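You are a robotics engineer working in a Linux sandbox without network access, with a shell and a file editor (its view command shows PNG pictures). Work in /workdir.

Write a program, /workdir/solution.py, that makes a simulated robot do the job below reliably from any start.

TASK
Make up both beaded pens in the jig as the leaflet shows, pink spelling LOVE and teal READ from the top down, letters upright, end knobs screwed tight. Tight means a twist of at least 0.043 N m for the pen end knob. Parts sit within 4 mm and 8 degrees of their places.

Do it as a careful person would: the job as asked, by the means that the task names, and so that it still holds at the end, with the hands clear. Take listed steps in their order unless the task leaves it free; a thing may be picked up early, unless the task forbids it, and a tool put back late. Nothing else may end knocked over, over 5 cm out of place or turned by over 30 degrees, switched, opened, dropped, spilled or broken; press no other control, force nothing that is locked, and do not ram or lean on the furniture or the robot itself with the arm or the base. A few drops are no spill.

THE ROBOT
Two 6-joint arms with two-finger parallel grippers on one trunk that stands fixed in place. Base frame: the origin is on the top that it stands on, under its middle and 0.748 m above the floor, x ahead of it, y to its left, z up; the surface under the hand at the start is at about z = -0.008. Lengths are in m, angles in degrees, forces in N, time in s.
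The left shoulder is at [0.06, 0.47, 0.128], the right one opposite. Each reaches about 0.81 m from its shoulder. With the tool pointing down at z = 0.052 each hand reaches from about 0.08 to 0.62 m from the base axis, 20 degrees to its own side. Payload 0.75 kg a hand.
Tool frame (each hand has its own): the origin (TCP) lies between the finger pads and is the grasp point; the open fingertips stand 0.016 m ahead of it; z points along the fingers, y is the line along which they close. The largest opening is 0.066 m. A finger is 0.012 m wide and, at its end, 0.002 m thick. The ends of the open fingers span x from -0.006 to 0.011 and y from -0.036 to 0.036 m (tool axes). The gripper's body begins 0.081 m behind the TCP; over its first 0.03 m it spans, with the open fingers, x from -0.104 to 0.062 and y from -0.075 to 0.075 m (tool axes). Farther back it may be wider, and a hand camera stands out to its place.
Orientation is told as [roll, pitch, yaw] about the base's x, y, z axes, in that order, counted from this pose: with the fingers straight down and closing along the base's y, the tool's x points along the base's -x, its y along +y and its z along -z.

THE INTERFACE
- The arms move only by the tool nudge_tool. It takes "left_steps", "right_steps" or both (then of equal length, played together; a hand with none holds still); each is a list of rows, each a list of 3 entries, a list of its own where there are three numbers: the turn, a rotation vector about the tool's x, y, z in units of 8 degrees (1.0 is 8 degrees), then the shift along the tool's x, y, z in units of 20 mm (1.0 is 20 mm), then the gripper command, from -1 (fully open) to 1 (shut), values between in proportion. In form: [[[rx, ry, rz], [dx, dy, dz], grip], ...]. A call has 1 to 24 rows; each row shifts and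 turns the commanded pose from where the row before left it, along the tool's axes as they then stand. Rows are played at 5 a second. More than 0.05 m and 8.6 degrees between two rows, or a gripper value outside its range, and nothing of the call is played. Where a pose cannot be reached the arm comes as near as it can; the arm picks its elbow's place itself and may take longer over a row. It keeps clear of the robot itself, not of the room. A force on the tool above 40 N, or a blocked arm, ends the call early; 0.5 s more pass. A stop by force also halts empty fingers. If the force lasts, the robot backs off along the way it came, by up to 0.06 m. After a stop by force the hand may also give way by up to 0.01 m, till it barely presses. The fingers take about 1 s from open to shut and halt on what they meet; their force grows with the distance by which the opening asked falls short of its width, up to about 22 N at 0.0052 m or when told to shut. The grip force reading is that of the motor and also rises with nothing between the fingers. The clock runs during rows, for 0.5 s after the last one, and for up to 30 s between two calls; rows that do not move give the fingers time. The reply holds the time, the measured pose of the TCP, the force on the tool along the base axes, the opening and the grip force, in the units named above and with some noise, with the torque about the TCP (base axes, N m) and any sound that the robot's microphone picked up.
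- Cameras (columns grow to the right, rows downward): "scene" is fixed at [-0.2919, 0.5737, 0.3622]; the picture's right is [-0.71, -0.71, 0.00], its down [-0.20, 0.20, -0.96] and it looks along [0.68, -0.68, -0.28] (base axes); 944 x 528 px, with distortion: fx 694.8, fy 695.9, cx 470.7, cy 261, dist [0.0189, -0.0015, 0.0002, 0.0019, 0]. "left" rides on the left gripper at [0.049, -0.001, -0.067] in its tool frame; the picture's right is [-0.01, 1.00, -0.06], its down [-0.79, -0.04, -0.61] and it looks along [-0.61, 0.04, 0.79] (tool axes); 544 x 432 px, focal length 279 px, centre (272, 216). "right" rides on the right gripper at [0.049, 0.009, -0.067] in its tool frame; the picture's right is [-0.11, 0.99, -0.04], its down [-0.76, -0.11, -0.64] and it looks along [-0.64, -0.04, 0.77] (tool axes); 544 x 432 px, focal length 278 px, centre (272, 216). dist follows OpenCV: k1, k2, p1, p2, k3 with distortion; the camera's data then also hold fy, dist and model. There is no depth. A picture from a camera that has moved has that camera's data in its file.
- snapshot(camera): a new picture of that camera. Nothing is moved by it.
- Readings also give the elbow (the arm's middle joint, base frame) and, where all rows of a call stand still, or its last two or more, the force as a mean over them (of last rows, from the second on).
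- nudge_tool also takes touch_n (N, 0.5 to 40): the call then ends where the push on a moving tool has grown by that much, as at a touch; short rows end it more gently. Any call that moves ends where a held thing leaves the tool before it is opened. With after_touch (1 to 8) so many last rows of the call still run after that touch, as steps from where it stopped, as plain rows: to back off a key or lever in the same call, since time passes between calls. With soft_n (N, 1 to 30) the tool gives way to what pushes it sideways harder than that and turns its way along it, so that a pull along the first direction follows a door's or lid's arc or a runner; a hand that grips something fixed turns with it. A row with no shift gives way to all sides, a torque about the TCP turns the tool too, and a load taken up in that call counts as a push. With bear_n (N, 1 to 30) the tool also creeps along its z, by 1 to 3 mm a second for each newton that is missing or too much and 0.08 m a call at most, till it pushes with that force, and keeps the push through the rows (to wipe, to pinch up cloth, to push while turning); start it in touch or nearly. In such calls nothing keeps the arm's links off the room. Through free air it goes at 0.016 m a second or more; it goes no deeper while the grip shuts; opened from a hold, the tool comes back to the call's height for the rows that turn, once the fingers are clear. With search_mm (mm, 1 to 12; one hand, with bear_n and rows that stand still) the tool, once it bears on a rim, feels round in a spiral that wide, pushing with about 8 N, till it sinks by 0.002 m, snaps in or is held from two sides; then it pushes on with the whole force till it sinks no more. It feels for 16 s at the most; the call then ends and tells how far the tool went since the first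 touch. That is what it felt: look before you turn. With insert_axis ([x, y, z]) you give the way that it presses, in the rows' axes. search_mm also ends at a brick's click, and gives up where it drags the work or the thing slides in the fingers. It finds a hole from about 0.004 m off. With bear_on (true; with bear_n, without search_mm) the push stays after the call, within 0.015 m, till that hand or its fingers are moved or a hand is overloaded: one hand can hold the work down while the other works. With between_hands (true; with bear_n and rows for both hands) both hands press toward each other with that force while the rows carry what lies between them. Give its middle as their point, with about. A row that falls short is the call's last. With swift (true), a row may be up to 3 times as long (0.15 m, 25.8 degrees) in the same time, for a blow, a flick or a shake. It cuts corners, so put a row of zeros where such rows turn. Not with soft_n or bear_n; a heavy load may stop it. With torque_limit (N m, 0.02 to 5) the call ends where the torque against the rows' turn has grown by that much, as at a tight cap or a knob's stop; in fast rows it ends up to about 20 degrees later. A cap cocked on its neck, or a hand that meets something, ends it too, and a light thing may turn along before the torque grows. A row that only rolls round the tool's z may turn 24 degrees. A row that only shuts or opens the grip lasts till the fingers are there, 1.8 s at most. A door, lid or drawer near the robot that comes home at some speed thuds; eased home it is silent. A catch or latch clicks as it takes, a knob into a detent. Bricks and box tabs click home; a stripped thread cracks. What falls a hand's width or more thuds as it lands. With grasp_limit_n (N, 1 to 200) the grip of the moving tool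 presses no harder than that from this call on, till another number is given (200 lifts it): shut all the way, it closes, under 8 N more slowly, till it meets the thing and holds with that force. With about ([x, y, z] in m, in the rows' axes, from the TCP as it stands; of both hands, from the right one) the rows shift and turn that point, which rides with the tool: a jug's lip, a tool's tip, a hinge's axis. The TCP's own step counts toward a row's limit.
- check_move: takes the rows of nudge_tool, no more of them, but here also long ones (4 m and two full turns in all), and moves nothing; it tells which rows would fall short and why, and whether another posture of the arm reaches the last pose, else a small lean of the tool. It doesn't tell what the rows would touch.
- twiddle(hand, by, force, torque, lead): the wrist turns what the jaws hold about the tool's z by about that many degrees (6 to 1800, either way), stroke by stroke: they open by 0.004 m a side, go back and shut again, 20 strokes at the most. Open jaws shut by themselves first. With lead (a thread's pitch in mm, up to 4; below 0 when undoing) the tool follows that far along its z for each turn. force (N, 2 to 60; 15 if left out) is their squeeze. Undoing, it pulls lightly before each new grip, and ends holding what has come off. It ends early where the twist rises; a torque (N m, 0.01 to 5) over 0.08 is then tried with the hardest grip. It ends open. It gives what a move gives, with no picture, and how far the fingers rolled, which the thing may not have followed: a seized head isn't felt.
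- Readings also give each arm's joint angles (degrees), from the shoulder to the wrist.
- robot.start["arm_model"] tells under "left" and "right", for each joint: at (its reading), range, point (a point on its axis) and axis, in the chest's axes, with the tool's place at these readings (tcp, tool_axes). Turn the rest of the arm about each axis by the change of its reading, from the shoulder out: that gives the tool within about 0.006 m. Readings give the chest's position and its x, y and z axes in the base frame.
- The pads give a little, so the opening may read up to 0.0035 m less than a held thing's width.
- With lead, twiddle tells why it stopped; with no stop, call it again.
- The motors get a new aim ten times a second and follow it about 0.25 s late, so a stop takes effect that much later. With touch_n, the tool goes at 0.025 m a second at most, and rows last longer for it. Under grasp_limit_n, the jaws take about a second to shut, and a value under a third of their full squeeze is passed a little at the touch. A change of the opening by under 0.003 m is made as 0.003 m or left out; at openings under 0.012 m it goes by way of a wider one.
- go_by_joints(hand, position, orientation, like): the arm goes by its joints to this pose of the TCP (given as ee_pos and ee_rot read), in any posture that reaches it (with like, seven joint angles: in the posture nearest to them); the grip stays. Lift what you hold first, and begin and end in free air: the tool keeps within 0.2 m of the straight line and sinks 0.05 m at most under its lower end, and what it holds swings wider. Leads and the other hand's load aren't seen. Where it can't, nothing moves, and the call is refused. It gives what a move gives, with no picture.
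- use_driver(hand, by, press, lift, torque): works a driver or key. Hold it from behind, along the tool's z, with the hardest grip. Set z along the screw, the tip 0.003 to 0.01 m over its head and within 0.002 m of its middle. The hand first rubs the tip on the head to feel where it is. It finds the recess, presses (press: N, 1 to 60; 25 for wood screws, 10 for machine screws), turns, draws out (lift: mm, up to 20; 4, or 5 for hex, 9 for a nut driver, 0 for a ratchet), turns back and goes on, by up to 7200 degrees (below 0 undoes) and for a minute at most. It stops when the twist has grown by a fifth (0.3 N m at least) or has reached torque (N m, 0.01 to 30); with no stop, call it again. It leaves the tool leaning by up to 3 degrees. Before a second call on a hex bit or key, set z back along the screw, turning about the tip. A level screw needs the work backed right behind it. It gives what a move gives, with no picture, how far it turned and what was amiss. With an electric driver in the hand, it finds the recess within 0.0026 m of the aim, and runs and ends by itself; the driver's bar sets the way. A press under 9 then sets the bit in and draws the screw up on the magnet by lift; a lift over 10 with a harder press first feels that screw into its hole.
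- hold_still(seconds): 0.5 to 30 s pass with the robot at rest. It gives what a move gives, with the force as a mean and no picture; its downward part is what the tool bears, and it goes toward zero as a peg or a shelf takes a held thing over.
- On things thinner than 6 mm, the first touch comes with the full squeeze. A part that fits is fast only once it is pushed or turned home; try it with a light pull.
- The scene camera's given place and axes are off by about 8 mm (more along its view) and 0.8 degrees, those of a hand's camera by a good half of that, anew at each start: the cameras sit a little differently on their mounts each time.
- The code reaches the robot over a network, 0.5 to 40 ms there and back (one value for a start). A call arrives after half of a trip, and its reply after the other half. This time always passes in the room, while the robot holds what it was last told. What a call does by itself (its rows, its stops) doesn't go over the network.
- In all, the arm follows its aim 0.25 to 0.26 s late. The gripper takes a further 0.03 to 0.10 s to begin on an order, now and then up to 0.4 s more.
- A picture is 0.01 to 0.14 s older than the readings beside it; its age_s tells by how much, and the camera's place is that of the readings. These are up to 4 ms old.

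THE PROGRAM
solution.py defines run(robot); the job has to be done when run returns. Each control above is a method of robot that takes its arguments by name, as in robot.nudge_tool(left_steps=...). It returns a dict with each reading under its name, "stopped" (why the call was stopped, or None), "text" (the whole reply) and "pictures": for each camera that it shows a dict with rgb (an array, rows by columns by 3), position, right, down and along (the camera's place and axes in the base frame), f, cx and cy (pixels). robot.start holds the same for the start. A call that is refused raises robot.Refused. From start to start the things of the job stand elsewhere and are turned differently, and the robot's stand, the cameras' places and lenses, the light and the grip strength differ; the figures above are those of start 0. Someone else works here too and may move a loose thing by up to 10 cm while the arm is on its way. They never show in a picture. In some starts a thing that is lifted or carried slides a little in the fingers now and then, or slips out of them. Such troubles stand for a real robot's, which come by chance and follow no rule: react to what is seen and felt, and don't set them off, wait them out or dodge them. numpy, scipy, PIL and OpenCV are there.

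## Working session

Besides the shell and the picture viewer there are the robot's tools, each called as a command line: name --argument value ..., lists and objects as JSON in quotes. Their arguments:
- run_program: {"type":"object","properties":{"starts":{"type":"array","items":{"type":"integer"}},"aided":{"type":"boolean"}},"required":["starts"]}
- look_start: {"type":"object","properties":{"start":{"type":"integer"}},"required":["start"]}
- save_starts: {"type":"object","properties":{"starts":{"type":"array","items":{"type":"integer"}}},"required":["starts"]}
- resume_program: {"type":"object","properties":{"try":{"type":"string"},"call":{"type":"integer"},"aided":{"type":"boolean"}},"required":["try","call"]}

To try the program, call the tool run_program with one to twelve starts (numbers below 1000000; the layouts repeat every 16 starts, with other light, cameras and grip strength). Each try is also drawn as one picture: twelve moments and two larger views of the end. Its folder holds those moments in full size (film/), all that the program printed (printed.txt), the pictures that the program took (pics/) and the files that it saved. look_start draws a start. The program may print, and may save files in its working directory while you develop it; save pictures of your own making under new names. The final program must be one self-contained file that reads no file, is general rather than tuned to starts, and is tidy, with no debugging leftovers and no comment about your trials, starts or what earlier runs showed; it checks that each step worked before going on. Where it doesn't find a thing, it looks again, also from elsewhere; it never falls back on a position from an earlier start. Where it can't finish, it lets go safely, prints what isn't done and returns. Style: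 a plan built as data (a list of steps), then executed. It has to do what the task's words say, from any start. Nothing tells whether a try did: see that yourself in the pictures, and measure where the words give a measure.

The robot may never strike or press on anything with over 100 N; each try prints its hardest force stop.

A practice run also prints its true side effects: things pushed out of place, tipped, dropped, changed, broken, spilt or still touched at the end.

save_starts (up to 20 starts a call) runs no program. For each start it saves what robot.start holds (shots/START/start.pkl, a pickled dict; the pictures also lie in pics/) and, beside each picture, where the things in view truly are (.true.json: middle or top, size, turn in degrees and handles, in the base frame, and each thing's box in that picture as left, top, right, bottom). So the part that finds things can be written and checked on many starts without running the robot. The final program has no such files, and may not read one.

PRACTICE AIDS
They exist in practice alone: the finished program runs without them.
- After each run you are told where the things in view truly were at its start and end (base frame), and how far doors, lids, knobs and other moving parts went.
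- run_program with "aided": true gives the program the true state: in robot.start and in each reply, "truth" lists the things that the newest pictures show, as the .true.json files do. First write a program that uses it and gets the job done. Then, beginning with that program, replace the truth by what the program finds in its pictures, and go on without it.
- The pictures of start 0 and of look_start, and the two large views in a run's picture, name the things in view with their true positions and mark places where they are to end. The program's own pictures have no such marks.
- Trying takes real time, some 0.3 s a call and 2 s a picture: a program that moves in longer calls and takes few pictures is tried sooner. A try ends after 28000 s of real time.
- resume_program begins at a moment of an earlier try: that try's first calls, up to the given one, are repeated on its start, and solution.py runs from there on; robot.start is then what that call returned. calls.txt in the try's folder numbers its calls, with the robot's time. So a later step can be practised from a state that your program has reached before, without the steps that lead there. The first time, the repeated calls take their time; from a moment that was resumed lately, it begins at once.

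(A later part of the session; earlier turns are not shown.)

View /workdir/v/a.png

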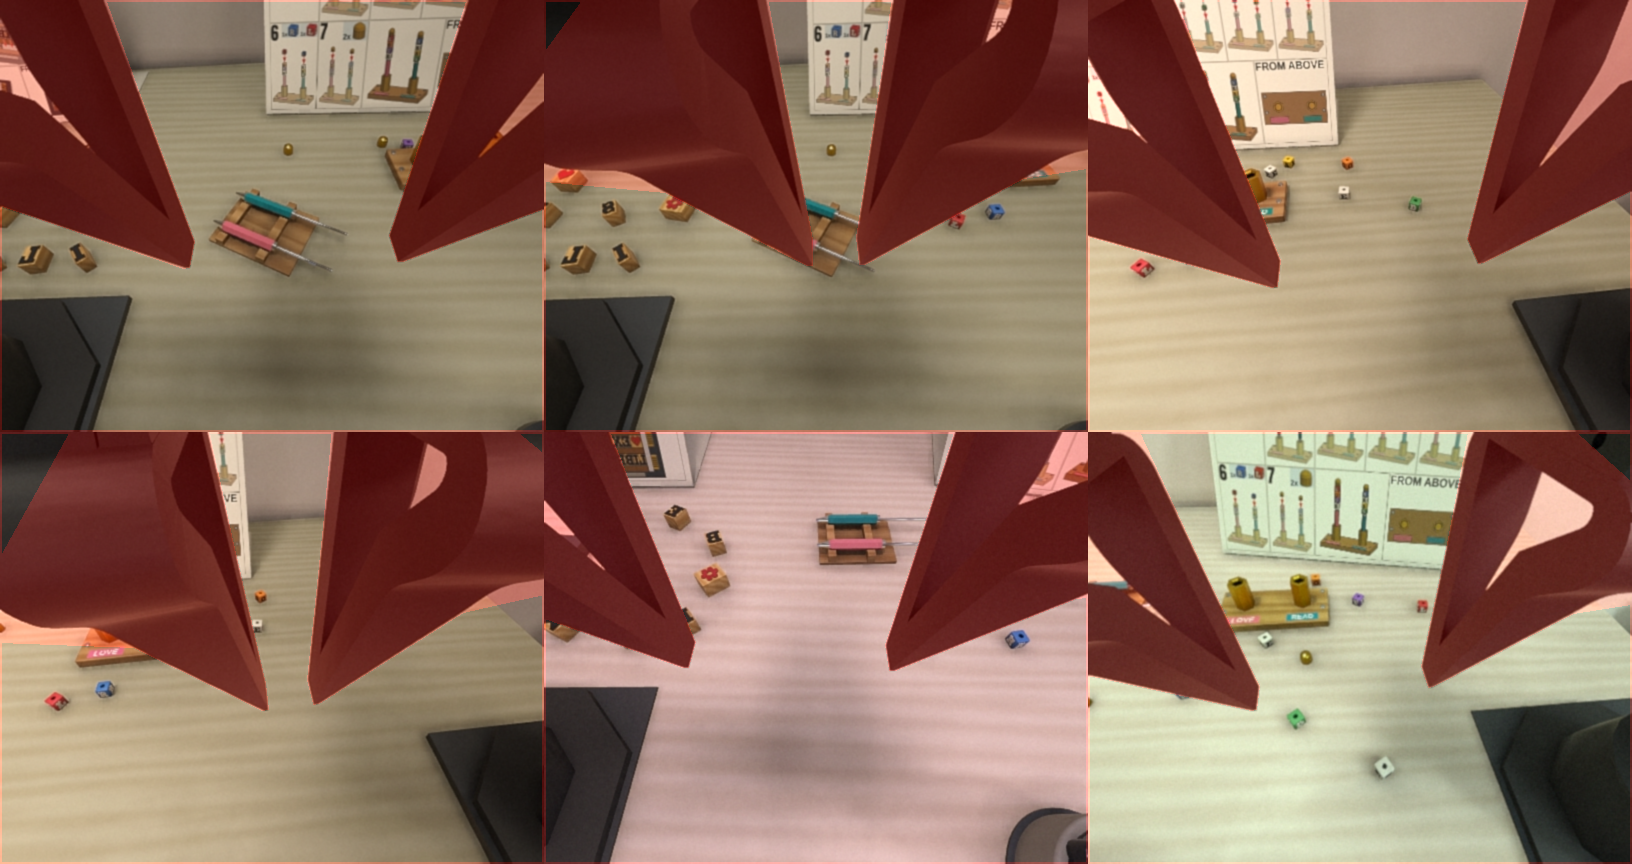

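```bash
cd /workdir && ls -la . src tools old runs shots | head -120 && cat src/10_geom.py src/20_shapes.py
```

```text
.:
total 52
drwxr-xr-x 10 agent agent 4096 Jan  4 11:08 .
drwxr-xr-x 22 root  root  4096 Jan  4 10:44 ..
drwxr-xr-x  2 agent agent 4096 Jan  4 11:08 old
drwxr-xr-x  2 agent agent 4096 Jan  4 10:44 pics
drwxr-xr-x 20 agent agent 4096 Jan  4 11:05 runs
drwxr-xr-x 18 agent agent 4096 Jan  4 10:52 shots
-rw-r--r--  1 agent agent 4487 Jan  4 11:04 solution.py
drwxr-xr-x  2 agent agent 4096 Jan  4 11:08 src
drwxr-xr-x  3 agent agent 4096 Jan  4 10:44 start0
drwxr-xr-x  2 agent agent 4096 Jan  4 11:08 tools
drwxr-xr-x  2 agent agent 4096 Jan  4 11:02 v

old:
total 20
drwxr-xr-x  2 agent agent 4096 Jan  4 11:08 .
drwxr-xr-x 10 agent agent 4096 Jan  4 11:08 ..
-rw-r--r--  1 agent agent 3986 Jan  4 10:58 kin0.py
-rw-r--r--  1 agent agent  501 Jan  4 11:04 t1.py
-rw-r--r--  1 agent agent 1578 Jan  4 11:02 vis0.py

runs:
total 80
drwxr-xr-x 20 agent agent 4096 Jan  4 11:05 .
drwxr-xr-x 10 agent agent 4096 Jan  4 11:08 ..
drwxr-xr-x  3 agent agent 4096 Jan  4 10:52 002_start3
drwxr-xr-x  4 agent agent 4096 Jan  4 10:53 003_start3
drwxr-xr-x  4 agent agent 4096 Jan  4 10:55 004_start3
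drwxr-xr-x  4 agent agent 4096 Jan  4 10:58 005_start3
drwxr-xr-x  4 agent agent 4096 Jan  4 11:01 006_start3
drwxr-xr-x  4 agent agent 4096 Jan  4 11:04 007_start3
drwxr-xr-x  4 agent agent 4096 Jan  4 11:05 008_start0
drwxr-xr-x  4 agent agent 4096 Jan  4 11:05 008_start1
drwxr-xr-x  4 agent agent 4096 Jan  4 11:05 008_start10
drwxr-xr-x  4 agent agent 4096 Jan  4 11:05 008_start11
drwxr-xr-x  4 agent agent 4096 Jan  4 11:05 008_start2
drwxr-xr-x  4 agent agent 4096 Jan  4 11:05 008_start3
drwxr-xr-x  4 agent agent 4096 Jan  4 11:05 008_start4
drwxr-xr-x  4 agent agent 4096 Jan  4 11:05 008_start5
drwxr-xr-x  4 agent agent 4096 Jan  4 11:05 008_start6
drwxr-xr-x  4 agent agent 4096 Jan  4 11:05 008_start7
drwxr-xr-x  4 agent agent 4096 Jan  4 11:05 008_start8
drwxr-xr-x  4 agent agent 4096 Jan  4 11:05 008_start9

shots:
total 72
drwxr-xr-x 18 agent agent 4096 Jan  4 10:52 .
drwxr-xr-x 10 agent agent 4096 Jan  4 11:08 ..
drwxr-xr-x  3 agent agent 4096 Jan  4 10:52 0
drwxr-xr-x  3 agent agent 4096 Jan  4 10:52 1
drwxr-xr-x  3 agent agent 4096 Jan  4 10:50 10
drwxr-xr-x  3 agent agent 4096 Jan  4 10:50 11
drwxr-xr-x  3 agent agent 4096 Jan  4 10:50 12
drwxr-xr-x  3 agent agent 4096 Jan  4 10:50 13
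drwxr-xr-x  3 agent agent 4096 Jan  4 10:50 14
drwxr-xr-x  3 agent agent 4096 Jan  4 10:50 15
drwxr-xr-x  3 agent agent 4096 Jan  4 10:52 2
drwxr-xr-x  3 agent agent 4096 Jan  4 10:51 3
drwxr-xr-x  3 agent agent 4096 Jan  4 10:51 4
drwxr-xr-x  3 agent agent 4096 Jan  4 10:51 5
drwxr-xr-x  3 agent agent 4096 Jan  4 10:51 6
drwxr-xr-x  3 agent agent 4096 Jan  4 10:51 7
drwxr-xr-x  3 agent agent 4096 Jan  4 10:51 8
drwxr-xr-x  3 agent agent 4096 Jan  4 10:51 9

src:
total 48
drwxr-xr-x  2 agent agent 4096 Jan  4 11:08 .
drwxr-xr-x 10 agent agent 4096 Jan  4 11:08 ..
-rw-r--r--  1 agent agent 4939 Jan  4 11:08 10_geom.py
-rw-r--r--  1 agent agent 5906 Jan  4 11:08 20_shapes.py
-rw-r--r--  1 agent agent 8327 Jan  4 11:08 30_vision.py
-rw-r--r--  1 agent agent 6810 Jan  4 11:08 40_arm.py
-rw-r--r--  1 agent agent 3384 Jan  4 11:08 50_calib.py

tools:
total 52
drwxr-xr-x  2 agent agent 4096 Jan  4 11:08 .
drwxr-xr-x 10 agent agent 4096 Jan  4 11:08 ..
-rw-r--r--  1 agent agent  383 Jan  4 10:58 a1.py
-rw-r--r--  1 agent agent  667 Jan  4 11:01 a2.py
-rw-r--r--  1 agent agent  826 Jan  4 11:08 c1.py
-rw-r--r--  1 agent agent 2942 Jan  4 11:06 f1.py
-rw-r--r--  1 agent agent 2022 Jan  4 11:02 j1.py
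-rw-r--r--  1 agent agent 4297 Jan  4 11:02 j2.py
-rw-r--r--  1 agent agent 2390 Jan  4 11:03 j3.py
-rw-r--r--  1 agent agent  736 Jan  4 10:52 lay.py
-rw-r--r--  1 agent agent  587 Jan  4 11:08 lib.py
-rw-r--r--  1 agent agent  679 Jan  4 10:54 m.py
"""Makes up two beaded pens in their jig.

The hand cameras are first set against the fingers and the jig, which tells where the
soft arms truly are. A plan of steps (barrels, beads, knobs) is then carried out; each
step looks for its part, watches it in the fingers and checks its own result.
"""
import itertools
from dataclasses import dataclass

import cv2
import numpy as np
from numpy.linalg import inv, norm
from scipy.spatial.transform import Rotation

MM = 0.001
DEG = np.pi / 180
EX, EY, EZ = np.eye(3)


class Trouble(Exception):
    """Something did not work; the step in hand may be tried again."""


# ---------------------------------------------------------------- geometry

def unit(v):
    return v / np.maximum(norm(v, axis=-1, keepdims=True), 1e-12)


def wrap(angle, period=2 * np.pi):
    return (angle + period / 2) % period - period / 2


def angle_between(a, b):
    return np.arccos(np.clip(unit(a) @ unit(b), -1, 1))


def turn(axis, angle):
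    """Pose(s) turned about the coordinate axis 'x', 'y' or 'z'."""
    i, j = {"x": (1, 2), "y": (2, 0), "z": (0, 1)}[axis]
    pose = np.zeros(np.shape(angle) + (4, 4)) + np.eye(4)
    pose[..., i, i] = pose[..., j, j] = np.cos(angle)
    pose[..., j, i] = np.sin(angle)
    pose[..., i, j] = -pose[..., j, i]
    return pose


def shift(offset):
    pose = np.eye(4)
    pose[:3, 3] = offset
    return pose


def screw(six):
    """Pose from a shift and a rotation vector."""
    pose = shift(six[:3])
    pose[:3, :3] = cv2.Rodrigues(np.array(six[3:6], float))[0]
    return pose


def scaled(factor):
    return np.diag([factor, factor, factor, 1.0])


def carry(pose, points):
    return points @ pose[:3, :3].T + pose[:3, 3]


def rotvec(pose):
    return Rotation.from_matrix(pose[:3, :3]).as_rotvec()


def pose_error(goal, pose):
    """Shift and rotation vector, in base axes, that lead from pose to goal."""
    return np.r_[goal[:3, 3] - pose[:3, 3], rotvec(goal @ inv(pose))]


def frame(origin, z_axis, x_hint):
    pose = shift(origin)
    z_axis = unit(z_axis)
    y_axis = unit(np.cross(z_axis, x_hint))
    pose[:3, :3] = np.c_[np.cross(y_axis, z_axis), y_axis, z_axis]
    return pose


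def heading_of(vector):
    return np.arctan2(vector[1], vector[0])


# ---------------------------------------------------------------- the arms' build

SIDE = {"left": 1, "right": -1}
UPPER_ARM = np.array([0.05955, 0, 0.3])
FOREARM = 0.3
WRIST_TO_TCP = 0.1997
JOINT_RANGE = DEG * np.array([[-150, -85, 24, -165, 14, -168], [150, 67, 165, 165, 121, 168]])
TIPS = np.array([0.002, 0, 0.016])     # the middle between the fingertips, tool frame


def shoulder(hand):
    return np.array([0.06, 0.47 * SIDE[hand], 0.128])


def links(hand, q):
    """Poses of the shoulder, elbow, wrist and TCP for joint angles (..., 6)."""
    q = np.moveaxis(q, -1, 0)
    s = -SIDE[hand]
    upper = shift(shoulder(hand)) @ turn("z", s * q[0]) @ turn("y", q[1])
    elbow = upper @ shift(UPPER_ARM) @ turn("y", q[2])
    wrist = elbow @ shift(FOREARM * EZ) @ turn("z", s * q[3]) @ turn("y", q[4])
    return upper, elbow, wrist, wrist @ turn("z", s * q[5]) @ shift(WRIST_TO_TCP * EZ)


def forward(hand, q):
    return links(hand, q)[3]


def inverse(hand, pose):
    """Joint angles for a TCP pose; beyond reach they are those of a straight elbow."""
    s = -SIDE[hand]
    wrist = pose[:3, 3] - WRIST_TO_TCP * pose[:3, 2] - shoulder(hand)
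    upper, crank = norm(UPPER_ARM), np.arctan2(UPPER_ARM[0], UPPER_ARM[2])
    cosine = (wrist @ wrist - upper ** 2 - FOREARM ** 2) / (2 * upper * FOREARM)
    bend = np.arccos(np.clip(cosine, -1, 1))
    dip = (np.arctan2(norm(wrist[:2]), wrist[2])
           - np.arctan2(FOREARM * np.sin(bend), upper + FOREARM * np.cos(bend)))
    rest = (turn("z", heading_of(wrist)) @ turn("y", dip + bend)).T @ pose
    return np.array([s * heading_of(wrist), dip - crank, bend + crank,
                     s * heading_of(rest[:2, 2]), np.arccos(np.clip(rest[2, 2], -1, 1)),
                     s * np.arctan2(rest[2, 1], -rest[2, 0])])


def joint_room(q):
    """How far the joints stay inside their working range; negative outside it."""
    return min(np.min(q - JOINT_RANGE[0]), np.min(JOINT_RANGE[1] - q))


def gravity_torques(hand, q):
    """Rough torques (N m) of the arm's weight on shoulder, elbow and wrist."""
    upper, elbow, wrist, tcp = links(hand, q)
    chain = [upper, elbow, wrist, tcp]
    middles = [(a[:3, 3] + b[:3, 3]) / 2 for a, b in zip(chain, chain[1:])]
    torques = []
    for i, link in enumerate(chain[:3]):
        lever = sum(middle - link[:3, 3] for middle in middles[i:])
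        torques.append(7.5 * (link[1, 1] * lever[0] - link[0, 1] * lever[1]))
    return np.array(torques)


def hand_pose(tips, heading, lean=0.0):
    """Tool pose with the fingertips at a point, pointing down and leaning toward a heading."""
    return shift(tips) @ turn("z", heading) @ turn("y", np.pi - lean) @ shift(-TIPS)


# ---------------------------------------------------------------- shapes
# Sizes are nominal: the whole set is larger or smaller by one factor, measured on the jig.

SOCKET_Y = {"pink": 42 * MM, "teal": -42 * MM}
SOCKET_TOP = 55.3 * MM
SOCKET_RADIUS = 13.8 * MM
PLATE = MM * np.array([[-41.4, -79.3, 0], [33.0, 79.3, 13.5]])
LABEL_X, LABEL_HALF = -30.85 * MM, MM * np.array([6.95, 22.85])


def rectangle(low, high):
    return np.array([[low[0], low[1]], [high[0], low[1]], [high[0], high[1]], [low[0], high[1]]])


def polygon(radius, corners, centre=(0, 0)):
    angles = np.arange(corners) * 2 * np.pi / corners
    return np.c_[np.cos(angles), np.sin(angles)] * radius + centre


def prism_corners(outline, bottom, top):
    return np.array([[*point, z] for point in outline for z in (bottom, top)])


def sides_of(outline):
    """Start, end and outward normal of each side of an anticlockwise polygon."""
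    return [(a, b, unit(np.array([b[1] - a[1], a[0] - b[0], 0])))
            for a, b in zip(outline, np.roll(outline, -1, 0))]


def level_edges(outline, z, faces):
    """Edges round a polygon; faces(normal) gives the normals of the faces that meet there."""
    return [([*a, z], [*b, z], *faces(normal)) for a, b, normal in sides_of(outline)]


def upright_edges(outline, bottom, top):
    sides = sides_of(outline)
    return [([*a, bottom], [*a, top], normal, sides[i - 1][2])
            for i, (a, _, normal) in enumerate(sides)]


class Faceted:
    """A shape of straight edges, each given by its ends and the normals of its two faces."""

    def __init__(self, edges, step, margin=0.0, creases=1.0):
        rows = []
        for a, b, first, second in np.array(edges, float):
            count = max(1, round(norm(b - a) / step))
            for t in margin + (1 - 2 * margin) * (np.arange(count) + 0.5) / count:
                rows.append([a + t * (b - a), unit(b - a), first, second])
        self.points, self.tangents, self.first, self.second = np.swapaxes(rows, 0, 1)
        self.creases = creases

    def outline(self, eye):
        """Edge points seen from eye: places, tangents, outward (on the rim) and weights."""
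        sight = unit(eye - self.points)
        facing = np.c_[(sight * self.first).sum(1), (sight * self.second).sum(1)]
        rim = facing.min(1) < 0
        weight = np.where(rim, 1.0, self.creases) * (facing.max(1) > 0.12)
        return self.points, self.tangents, (self.first + self.second) * rim[:, None], weight


class Turned:
    """A shape turned about z from a profile of (radius, height), given from the foot up."""

    def __init__(self, profile, step, rings=()):
        rows = []
        for a, b in zip(np.array(profile), np.array(profile[1:])):
            count = max(1, round(norm(b - a) / step))
            rows += [[*(a + (b - a) * (i + 0.5) / count), *unit(b - a)] for i in range(count)]
        self.profile = np.array(rows * 2).T
        self.flank = np.repeat([1, -1], len(rows))
        self.rings = Faceted(rings, 1.0, creases=0.3) if len(rings) else None

    def outline(self, eye):
        radius, height, widening, rise = self.profile
        cosine = (radius + (eye[2] - height) * widening / rise) / norm(eye[:2])
        angle = heading_of(eye) + self.flank * np.arccos(np.clip(cosine, -1, 1))
        radial = np.c_[np.cos(angle), np.sin(angle)]
        parts = (np.c_[radial * radius[:, None], height], np.c_[radial * widening[:, None], rise],
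                 np.c_[radial * rise[:, None], -widening], 1.0 * (abs(cosine) < 1))
        sight = unit(eye - parts[0])
        parts = (parts[0], np.cross(parts[2], sight), parts[2], parts[3])
        if self.rings is None:
            return parts
        return tuple(np.concatenate(pair) for pair in zip(parts, self.rings.outline(eye)))


def finger_shape(side):
    """The edges by which a finger's end stands out in its own camera."""
    near, tip, tip_in, tip_far, far = MM * np.array(
        [[13.02, 14.99, -14], [7.02, 1.73, 16], [7.02, -0.06, 16], [-2.81, -0.06, 16.1],
         [-13.67, 2.97, -14]]) * [1, side, 1]
    toward_camera = unit(np.array([0.55, 0, -0.8]))
    edges = [(a, b, toward_camera + 0.1 * outward, 0.1 * outward - toward_camera)
             for a, b, outward in ((near, tip, EX + side * EY), (tip_in, tip_far, -side * EY),
                                   (tip_far, far, -side * EY))]
    return Faceted(edges, 2 * MM, margin=0.06)


def finger_hulls(width):
    """Convex pieces (corner points, tool frame) that cover both fingers."""
    sections = MM * np.array([
        [[7.1, -0.1, 16], [7.1, 1.8, 16], [-2.9, -0.1, 16.1], [-2.9, 1.8, 16]],
        [[16.3, 4.5, -30], [16.3, 22.1, -30], [-19.5, 4.5, -30], [-19.5, 22, -30]],
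        [[30, 6, -48], [30, 28, -48], [-30, 7, -58], [-30, 28, -58]]])
    return [(np.vstack(sections[i:i + 2]) + width / 2 * EY) * [1, side, 1]
            for side in (1, -1) for i in (0, 1)]


def socket_shape():
    outer = polygon(SOCKET_RADIUS, 6)
    edges = (level_edges(outer, SOCKET_TOP, lambda n: (EZ, n))
             + level_edges(outer, PLATE[1, 2], lambda n: (n, -EZ))
             + upright_edges(outer, PLATE[1, 2], SOCKET_TOP)
             + level_edges(polygon(9.4 * MM, 6), SOCKET_TOP, lambda n: (EZ, EZ)))
    return Faceted(edges, 3 * MM, margin=0.1, creases=0.6)


FINGERS = {side: finger_shape(side) for side in (1, -1)}
SOCKET = socket_shape()
SOCKET_HULL = prism_corners(polygon(SOCKET_RADIUS, 6), PLATE[1, 2], SOCKET_TOP)
PLATE_HULL = prism_corners(rectangle(*PLATE), *PLATE[:, 2])
PLATE_SHAPE = Faceted(level_edges(rectangle(*PLATE), PLATE[1, 2], lambda n: (EZ, n))
                      + level_edges(rectangle(*PLATE), 0, lambda n: (n, -EZ)),
                      4 * MM, margin=0.04, creases=0)
LABEL = Faceted(level_edges(rectangle(-LABEL_HALF, LABEL_HALF), PLATE[1, 2],
                            lambda n: (EZ + 0.01 * n, 0.01 * n - EZ)), 3 * MM, margin=0.05)
```

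```bash
cd /workdir && cat src/30_vision.py src/40_arm.py src/50_calib.py
```

```text
# ---------------------------------------------------------------- pictures

# Hue (degrees), its tolerance and the least saturation of each paint, after white balance.
PAINTS = {"pink": (340, 16, 0.28), "teal": (182, 22, 0.35), "red": (356, 12, 0.5),
          "orange": (24, 10, 0.6), "yellow": (48, 12, 0.55), "green": (132, 28, 0.3),
          "blue": (215, 16, 0.35), "purple": (272, 25, 0.25), "gold": (38, 14, 0.6)}


def sample(image, pixels, how=cv2.INTER_LINEAR):
    pixels = pixels.astype(np.float32)
    if pixels.ndim == 2:
        return sample(image, pixels[None], how)[0]
    return cv2.remap(image, pixels[..., 0], pixels[..., 1], how)


class View:
    """A hand camera's picture with the posture that it was taken in."""

    def __init__(self, picture, arm):
        self.arm, self.q, self.width = arm, arm.q.copy(), arm.width
        self.focal = picture["f"]
        self.centre = np.array([picture["cx"], picture["cy"]]) - 0.5
        self.rgb = cv2.GaussianBlur(np.asarray(picture["rgb"], np.float32), (0, 0), 0.6)
        self.slopes = [cv2.Scharr(self.rgb, -1, *order) / 32 for order in ((1, 0), (0, 1))]
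        self.tints = {}

    @property
    def pose(self):
        return self.arm.pose_at(self.q) @ self.arm.mount

    def project(self, points):
        """Pixels of points given in the camera's frame."""
        return points[..., :2] / np.maximum(points[..., 2:], 2 * MM) * self.focal + self.centre

    def pixels(self, points):
        return self.project(carry(inv(self.pose), points))

    def on_level(self, pixels, z):
        """Where the rays through these pixels meet a level plane."""
        pose = self.pose
        flat = (np.asarray(pixels, float) - self.centre) / self.focal
        rays = np.concatenate([flat, np.ones_like(flat[..., :1])], -1) @ pose[:3, :3].T
        return pose[:3, 3] + rays * (z - pose[2, 3]) / np.minimum(rays[..., 2:], -1e-3)

    def covered(self, hulls, margin=2):
        """Mask of what convex bodies (corner points, camera frame) cover."""
        mask = np.zeros(self.rgb.shape[:2], np.uint8)
        for corners in hulls:
            if corners[:, 2].min() > 0:
                hull = cv2.convexHull(np.int32(np.round(self.project(corners))))
                cv2.fillConvexPoly(mask, hull, 1)
        return cv2.dilate(mask, np.ones((2 * margin + 1,) * 2, np.uint8)) > 0

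    def clear(self, hulls=(), margin=2):
        """Mask of what neither the own fingers nor these bodies (base frame) hide."""
        own = [carry(inv(self.arm.mount), hull) for hull in finger_hulls(self.width)]
        to_camera = inv(self.pose)
        mask = ~self.covered(own + [carry(to_camera, hull) for hull in hulls], margin)
        mask[:2] = mask[-2:] = mask[:, :2] = mask[:, -2:] = False
        return mask.astype(np.float32)

    def hsv(self):
        return cv2.cvtColor(self.rgb * np.float32(self.arm.balance / 255), cv2.COLOR_RGB2HSV)

    def tint(self, paint):
        """How much each pixel looks like that paint, from 0 to 1."""
        if paint not in self.tints:
            hue, saturation, value = cv2.split(self.hsv())
            if paint == "black":
                like = np.clip(1.5 - 1.5 * value / np.percentile(value, 70), 0, 1)
            elif paint == "white":
                like = np.clip((0.26 - saturation) / 0.14, 0, 1)
            else:
                middle, tolerance, least = PAINTS[paint]
                like = (np.clip(2 - 1.5 * abs(wrap(hue - middle, 360)) / tolerance, 0, 1)
                        * np.clip(0.5 + (saturation - least) / 0.16, 0, 1) * (value > 0.1))
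            self.tints[paint] = like.astype(np.float32)
        return self.tints[paint]


def patches(mask, least):
    """Pixel lists (column, row) of the connected patches of a mask."""
    count, labels, stats, _ = cv2.connectedComponentsWithStats(mask.astype(np.uint8))
    return [np.argwhere(labels == i)[:, ::-1] for i in range(1, count)
            if stats[i, cv2.CC_STAT_AREA] >= least]


# ---------------------------------------------------------------- fitting shapes to pictures

@dataclass
class Sight:
    """A shape in a picture, with the mask of where it can be seen and its paint."""
    view: View
    shape: object
    clear: np.ndarray
    paint: str = None

    def match(self, pose, reach):
        """Seeks the picture's edges within reach (pixels) across the shape's edges."""
        view = self.view
        points, tangents, outward, weight = self.shape.outline(inv(pose)[:3, 3])
        pixels = view.project(carry(pose, points))
        seen = (weight > 0) & (sample(self.clear, pixels) > 0.99)
        if not seen.any():
            return None
        points, pixels, outward, weight = points[seen], pixels[seen], outward[seen], weight[seen]
        along = view.project(carry(pose, points + 1e-4 * tangents[seen])) - pixels
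        across = unit(along[:, ::-1] * [1, -1])
        out = view.project(carry(pose, points + 1e-4 * unit(outward))) - pixels
        across *= np.where((across * out).sum(1) < 0, -1, 1)[:, None]

        offsets = np.arange(-reach - 0.5, reach + 0.6, 0.5)
        probes = pixels[:, None] + across[:, None] * offsets[:, None]
        slope = sum(sample(image, probes, cv2.INTER_CUBIC) * across[:, None, i:i + 1]
                    for i, image in enumerate(view.slopes))
        strength = norm(slope, axis=-1)
        before, here, after = strength[:, :-2], strength[:, 1:-1], strength[:, 2:]
        probes = probes[:, 1:-1]
        peak = (here > before) & (here >= after) & (sample(self.clear, probes) > 0.5)
        bend = np.minimum(before - 2 * here + after, -1e-6)
        gaps = np.where(peak, offsets[1:-1] + 0.25 * (before - after) / bend, 0)
        score = peak * np.sqrt(here) * np.exp(-(gaps / reach) ** 2)
        if self.paint:
            tint, step = view.tint(self.paint), 1.5 * across[:, None]
            fall = sample(tint, probes - step) - sample(tint, probes + step)
            score *= np.where(outward.any(1)[:, None], np.clip(0.25 + fall, 0.05, 1), 1)
        best = np.arange(len(points)), score.argmax(1)
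        trust = np.clip((here[best] * peak[best] - 2.5) / 6, 0, 1)
        return points, across, gaps[best], weight, trust


@dataclass
class Fit:
    x: np.ndarray
    spread: np.ndarray      # standard deviation of each number of x
    found: np.ndarray       # for each sight, how many edge points lie on an edge of the picture
    sought: np.ndarray      # and how many were looked for

    def share(self, sights=slice(None)):
        return np.sum(self.found[sights]) / max(np.sum(self.sought[sights]), 6)


def fit_shapes(sights, poses, guess, sigma, reaches, prior=None):
    """Finds the numbers x at which each sight's shape, at poses(x), lies on its picture.

    poses(x) lists the shapes' poses in their cameras' frames. x starts at guess and is
    held to prior within about sigma; reaches are the search widths of the rounds.
    """
    x = np.array(guess, float)
    prior = x.copy() if prior is None else prior
    sigma = np.asarray(sigma, float)
    found, sought = np.zeros((2, len(sights)))
    for reach in reaches:
        base = np.array(poses(x))
        change = np.array([poses(x + step) for step in np.diag(1e-3 * sigma)]) - base
        normal, pull = np.eye(len(x)), (prior - x) / sigma
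        for i, sight in enumerate(sights):
            matched = sight.match(base[i], reach)
            if matched is None:
                found[i] = sought[i] = 0
                continue
            points, across, gaps, weight, trust = matched
            seen = carry(base[i], points)
            lever = np.c_[across, -(across * seen[:, :2]).sum(1) / seen[:, 2]]
            lever *= 1e3 * sight.view.focal / seen[:, 2:]
            outer = lever[:, :, None] * np.c_[points, np.ones(len(points))][:, None]
            jacobian = outer.reshape(-1, 12) @ change[:, i, :3].reshape(-1, 12).T
            noise = 0.25 * reach
            firm = weight * trust / (1 + (gaps / noise) ** 2) / (1.5 * noise) ** 2
            normal += jacobian.T @ (jacobian * firm[:, None])
            pull += jacobian.T @ (firm * gaps)
            found[i], sought[i] = weight @ (trust * np.exp(-gaps ** 2)), weight.sum()
        x += sigma * np.linalg.solve(normal, pull)
    return Fit(x, sigma * np.sqrt(np.diag(inv(normal))), found, sought)


# ---------------------------------------------------------------- one arm

# A joint follows its command only once that leads or trails it by about this much.
PLAY = DEG * np.array([[-0.16, -0.9, -0.38, -0.05, -0.18, -0.15],
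                       [0.16, 0.4, 0.38, 0.05, 0.1, 0.15]])
# What a calibration may be: joint offsets, sag for each N m, and the tool's seat.
ERROR_MEAN = np.r_[np.zeros(6), np.full(3, 0.05 * DEG), np.zeros(6)]
ERROR_SIGMA = np.r_[DEG * np.array([0.7, 0.7, 0.7, 3, 3, 3]), DEG * np.array([0.05, 0.08, 0.3]),
                    np.full(3, 0.7 * MM), np.full(3, 0.2 * DEG)]
FULL_OPENING = 0.066


def camera_pose(picture):
    return frame(np.array(picture["position"]), np.array(picture["along"]),
                 np.array(picture["right"]))


class Arm:
    """Moves one arm and knows, once calibrated, where its tool and camera truly are."""

    def __init__(self, robot, hand):
        self.robot, self.hand = robot, hand
        self.errors = ERROR_MEAN.copy()
        self.lead = np.zeros(6)
        self.balance = np.ones(3)
        self.note(robot.start)
        self.opening = self.width
        self.told_mount = inv(forward(hand, self.q)) @ camera_pose(self.picture())
        self.mount = self.told_mount

    def picture(self):
        return self.robot.snapshot(camera=self.hand)["pictures"][self.hand]

    def note(self, reply):
        def reading(name):
            return np.array(reply[f"{self.hand}_{name}"])

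        roll, pitch, yaw = DEG * reading("ee_rot")
        told = (shift(reading("ee_pos")) @ turn("z", yaw) @ turn("y", pitch) @ turn("x", roll)
                @ turn("y", np.pi))
        self.q = inverse(self.hand, told)
        self.width = float(reading("gripper_width"))
        self.force = reading("ft_force")
        self.reply = reply

    def look(self):
        picture = self.picture()
        self.q = inverse(self.hand, camera_pose(picture) @ inv(self.told_mount))
        return View(picture, self)

    def joint_errors(self, q, errors):
        result = errors[:6].copy()
        result[[1, 2, 4]] += errors[6:9] * (gravity_torques(self.hand, q) - [5, 2.5, 0])
        return result

    def pose_at(self, q, errors=None):
        errors = self.errors if errors is None else errors
        return forward(self.hand, q + self.joint_errors(q, errors)) @ screw(errors[9:])

    @property
    def pose(self):
        return self.pose_at(self.q)

    def joints_for(self, pose):
        q = inverse(self.hand, pose @ inv(screw(self.errors[9:])))
        return q - self.joint_errors(q - self.errors[:6], self.errors)

    def reaches(self, pose):
        bare = inverse(self.hand, pose)
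        return bare[2] > JOINT_RANGE[0, 2] and joint_room(self.joints_for(pose)) > 0

    def send(self, rows, **options):
        """Plays rows of (turn, shift); tells why they were stopped, or None."""
        grip = float(np.clip(1 - 2 * self.opening / FULL_OPENING, -1, 1))
        steps = [[(row[:3] / (8 * DEG)).tolist(), (row[3:] / 0.02).tolist(), grip] for row in rows]
        for first in range(0, len(steps), 24):
            options[f"{self.hand}_steps"] = steps[first:first + 24]
            self.note(self.robot.nudge_tool(**options))
            if self.reply["stopped"]:
                self.lead = np.zeros(6)
                return self.reply["stopped"]
        return None

    def follow(self, path, stride=0.035, rest=1, **options):
        """Goes through joint postures, leading each joint by its play."""
        aims, at, lead = [self.q + self.lead], self.q, self.lead
        for q in path:
            lead = np.where(abs(q - at) < 0.02 * DEG, lead, np.where(q > at, PLAY[1], PLAY[0]))
            probe = forward(self.hand, np.linspace(aims[-1], q + lead, 9))
            moves = np.array([pose_error(b, a) for a, b in zip(probe, probe[1:])])
            count = max(8 * norm(moves[:, :3], axis=1).max() / stride,
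                        8 * norm(moves[:, 3:], axis=1).max() / (7.5 * DEG),
                        abs(q - at).max() / (10 * DEG))
            aims += list(np.linspace(aims[-1], q + lead, int(count) + 2)[1:])
            at = q
        poses = forward(self.hand, np.array(aims))
        rows = [np.r_[rotvec(step), step[:3, 3]] for step in inv(poses[:-1]) @ poses[1:]]
        self.lead = lead
        return self.send(rows + [np.zeros(6)] * rest, **options)

    def line_to(self, goal):
        """Joint postures along the straight way to a pose."""
        start = self.pose
        error = pose_error(goal, start)
        count = int(max(norm(error[:3]) / 0.015, norm(error[3:]) / (6 * DEG))) + 1
        path = []
        for part in np.arange(1, count + 1) / count:
            pose = screw(np.r_[0, 0, 0, part * error[3:]]) @ start
            pose[:3, 3] = start[:3, 3] + part * error[:3]
            path.append(self.joints_for(pose))
        return path

    def slide(self, goal, stride=0.016, **options):
        return self.follow(self.line_to(goal), stride, **options)

    def correct(self, goal, slack, **options):
        """One small move toward a pose that spares the joints with much play from reversing.

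        slack tells how much each of the six errors (base axes, at the fingertips) matters.
        """
        pose = self.pose @ shift(TIPS)
        error = pose_error(goal @ shift(TIPS), pose) / slack
        jacobian = np.array([pose_error(self.pose_at(self.q + step) @ shift(TIPS), pose)
                             for step in 1e-4 * np.eye(6)]).T / 1e-4 / slack[:, None]
        choices = []
        for frozen in itertools.product((0, 1), repeat=3):
            stiff = np.diag(0.7 / DEG + 1e5 * np.r_[frozen, 0, 0, 0])
            move = np.linalg.solve(jacobian.T @ jacobian + stiff ** 2, jacobian.T @ error)
            reverses = (move * self.lead <= 0) & (abs(move) > 0.02 * DEG)
            doubt = norm(jacobian, axis=0) * 0.15 * (PLAY[1] - PLAY[0]) * reverses
            choices.append((norm(jacobian @ move - error) ** 2 + doubt @ doubt, move))
        move = min(choices, key=lambda choice: choice[0])[1]
        return self.follow([self.q + move], 0.008, **options)

    def settle(self, goal, across=0.5 * MM, height=1.5 * MM, rounds=8):
        """Creeps to a pose till the fingertips are within the tolerances; gives the last view."""
        slack = np.r_[across, across, height, np.full(3, 1.0 * DEG)]
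        for _ in range(rounds):
            view = self.look()
            error = pose_error(goal @ shift(TIPS), self.pose @ shift(TIPS))
            if norm(error[:2]) < across and abs(error[2]) < height and norm(error[3:]) < 1.5 * DEG:
                return view
            self.correct(goal, slack)
        return self.look()

    def grip(self, opening, **options):
        self.opening = opening
        self.send([np.zeros(6)] * 2, **options)


# ---------------------------------------------------------------- calibration

def fit_mount(arm, views):
    """Finds where the camera truly sits, and its colour cast, from the fingers in its views."""
    whole = np.ones(views[0].rgb.shape[:2], np.float32)
    sights = [Sight(view, FINGERS[side], whole, "black") for view in views for side in FINGERS]

    def poses(x):
        tool = inv(arm.told_mount @ screw(x))
        return [tool @ shift(side * view.width / 2 * EY) for view in views for side in FINGERS]

    sigma = np.r_[4 * MM, 4 * MM, 6 * MM, np.full(3, 0.35 * DEG)]
    fits = [fit_shapes(sights, poses, np.r_[0, down, 0, 0, 0, 0], sigma,
                       (24, 24, 16, 16, 10, 10, 6, 6, 4, 3, 2, 2), np.zeros(6))
            for down in (0, -5 * MM, 5 * MM)]
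    fit = max(fits, key=Fit.share)
    arm.mount = arm.told_mount @ screw(fit.x)
    grey = np.mean([np.median(view.rgb[cv2.erode(1 - view.clear(), np.ones((15, 15))) > 0], 0)
                    for view in views], 0)
    arm.balance = grey.mean() / grey
    return fit.share()


def jig_pose(numbers):
    """Pose of the jig, size included, from x, y, z, heading and size."""
    return shift(numbers[:3]) @ turn("z", numbers[3]) @ scaled(numbers[4])


JIG_PARTS = [(PLATE_SHAPE, None, np.eye(4))] + [
    part for paint, y in SOCKET_Y.items()
    for part in ((LABEL, paint, shift([LABEL_X, y, 0])), (SOCKET, "gold", shift(y * EY)))]


def jig_sights(view, jig):
    sockets = [carry(jig @ shift(y * EY), SOCKET_HULL) for y in SOCKET_Y.values()]
    free, behind = view.clear(), view.clear(sockets)
    return [Sight(view, shape, free if shape is SOCKET else behind, paint)
            for shape, paint, _ in JIG_PARTS]


def label_pairs(view, level):
    """Guesses of the jig from pink and teal patches that lie as its two labels do."""
    places = {}
    for paint in SOCKET_Y:
        mask = np.uint8((view.tint(paint) > 0.5) & (view.clear() > 0))
        mask = cv2.morphologyEx(mask, cv2.MORPH_CLOSE, np.ones((5, 5), np.uint8))
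        boxes = [cv2.minAreaRect(np.float32(view.on_level(patch, level + PLATE[1, 2])[:, :2]))
                 for patch in patches(mask, 40)]
        places[paint] = [np.array(middle) for middle, size, _ in boxes
                         if 0.03 < max(size) < 0.062 and 0.007 < min(size) < 0.026]
    for pink, teal in itertools.product(places["pink"], places["teal"]):
        size = norm(pink - teal) / (2 * SOCKET_Y["pink"])
        if 0.75 < size < 1.3:
            numbers = np.r_[(pink + teal) / 2, level, wrap(heading_of(pink - teal) - 90 * DEG), size]
            numbers[:3] = carry(jig_pose(numbers), -LABEL_X * EX)
            yield numbers


def spot_jig(view, level=0.0):
    """The best match of the jig in one picture: its share of edges and its seeming pose."""
    best = (0.0, None)
    to_camera = inv(view.pose)
    for numbers in label_pairs(view, level):
        jig = jig_pose(numbers)
        fit = fit_shapes(jig_sights(view, jig),
                         lambda x: [to_camera @ jig @ screw(x) @ at for _, _, at in JIG_PARTS],
                         np.zeros(6), np.r_[np.full(3, 0.01), np.full(3, 5 * DEG)],
                         (8, 8, 6, 6, 4, 4, 3, 2, 2))
        share = min(fit.share(), 1.3 * fit.share([2]), 1.3 * fit.share([4]))
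        if share > best[0]:
            best = (share, jig @ screw(fit.x))
    return best
```

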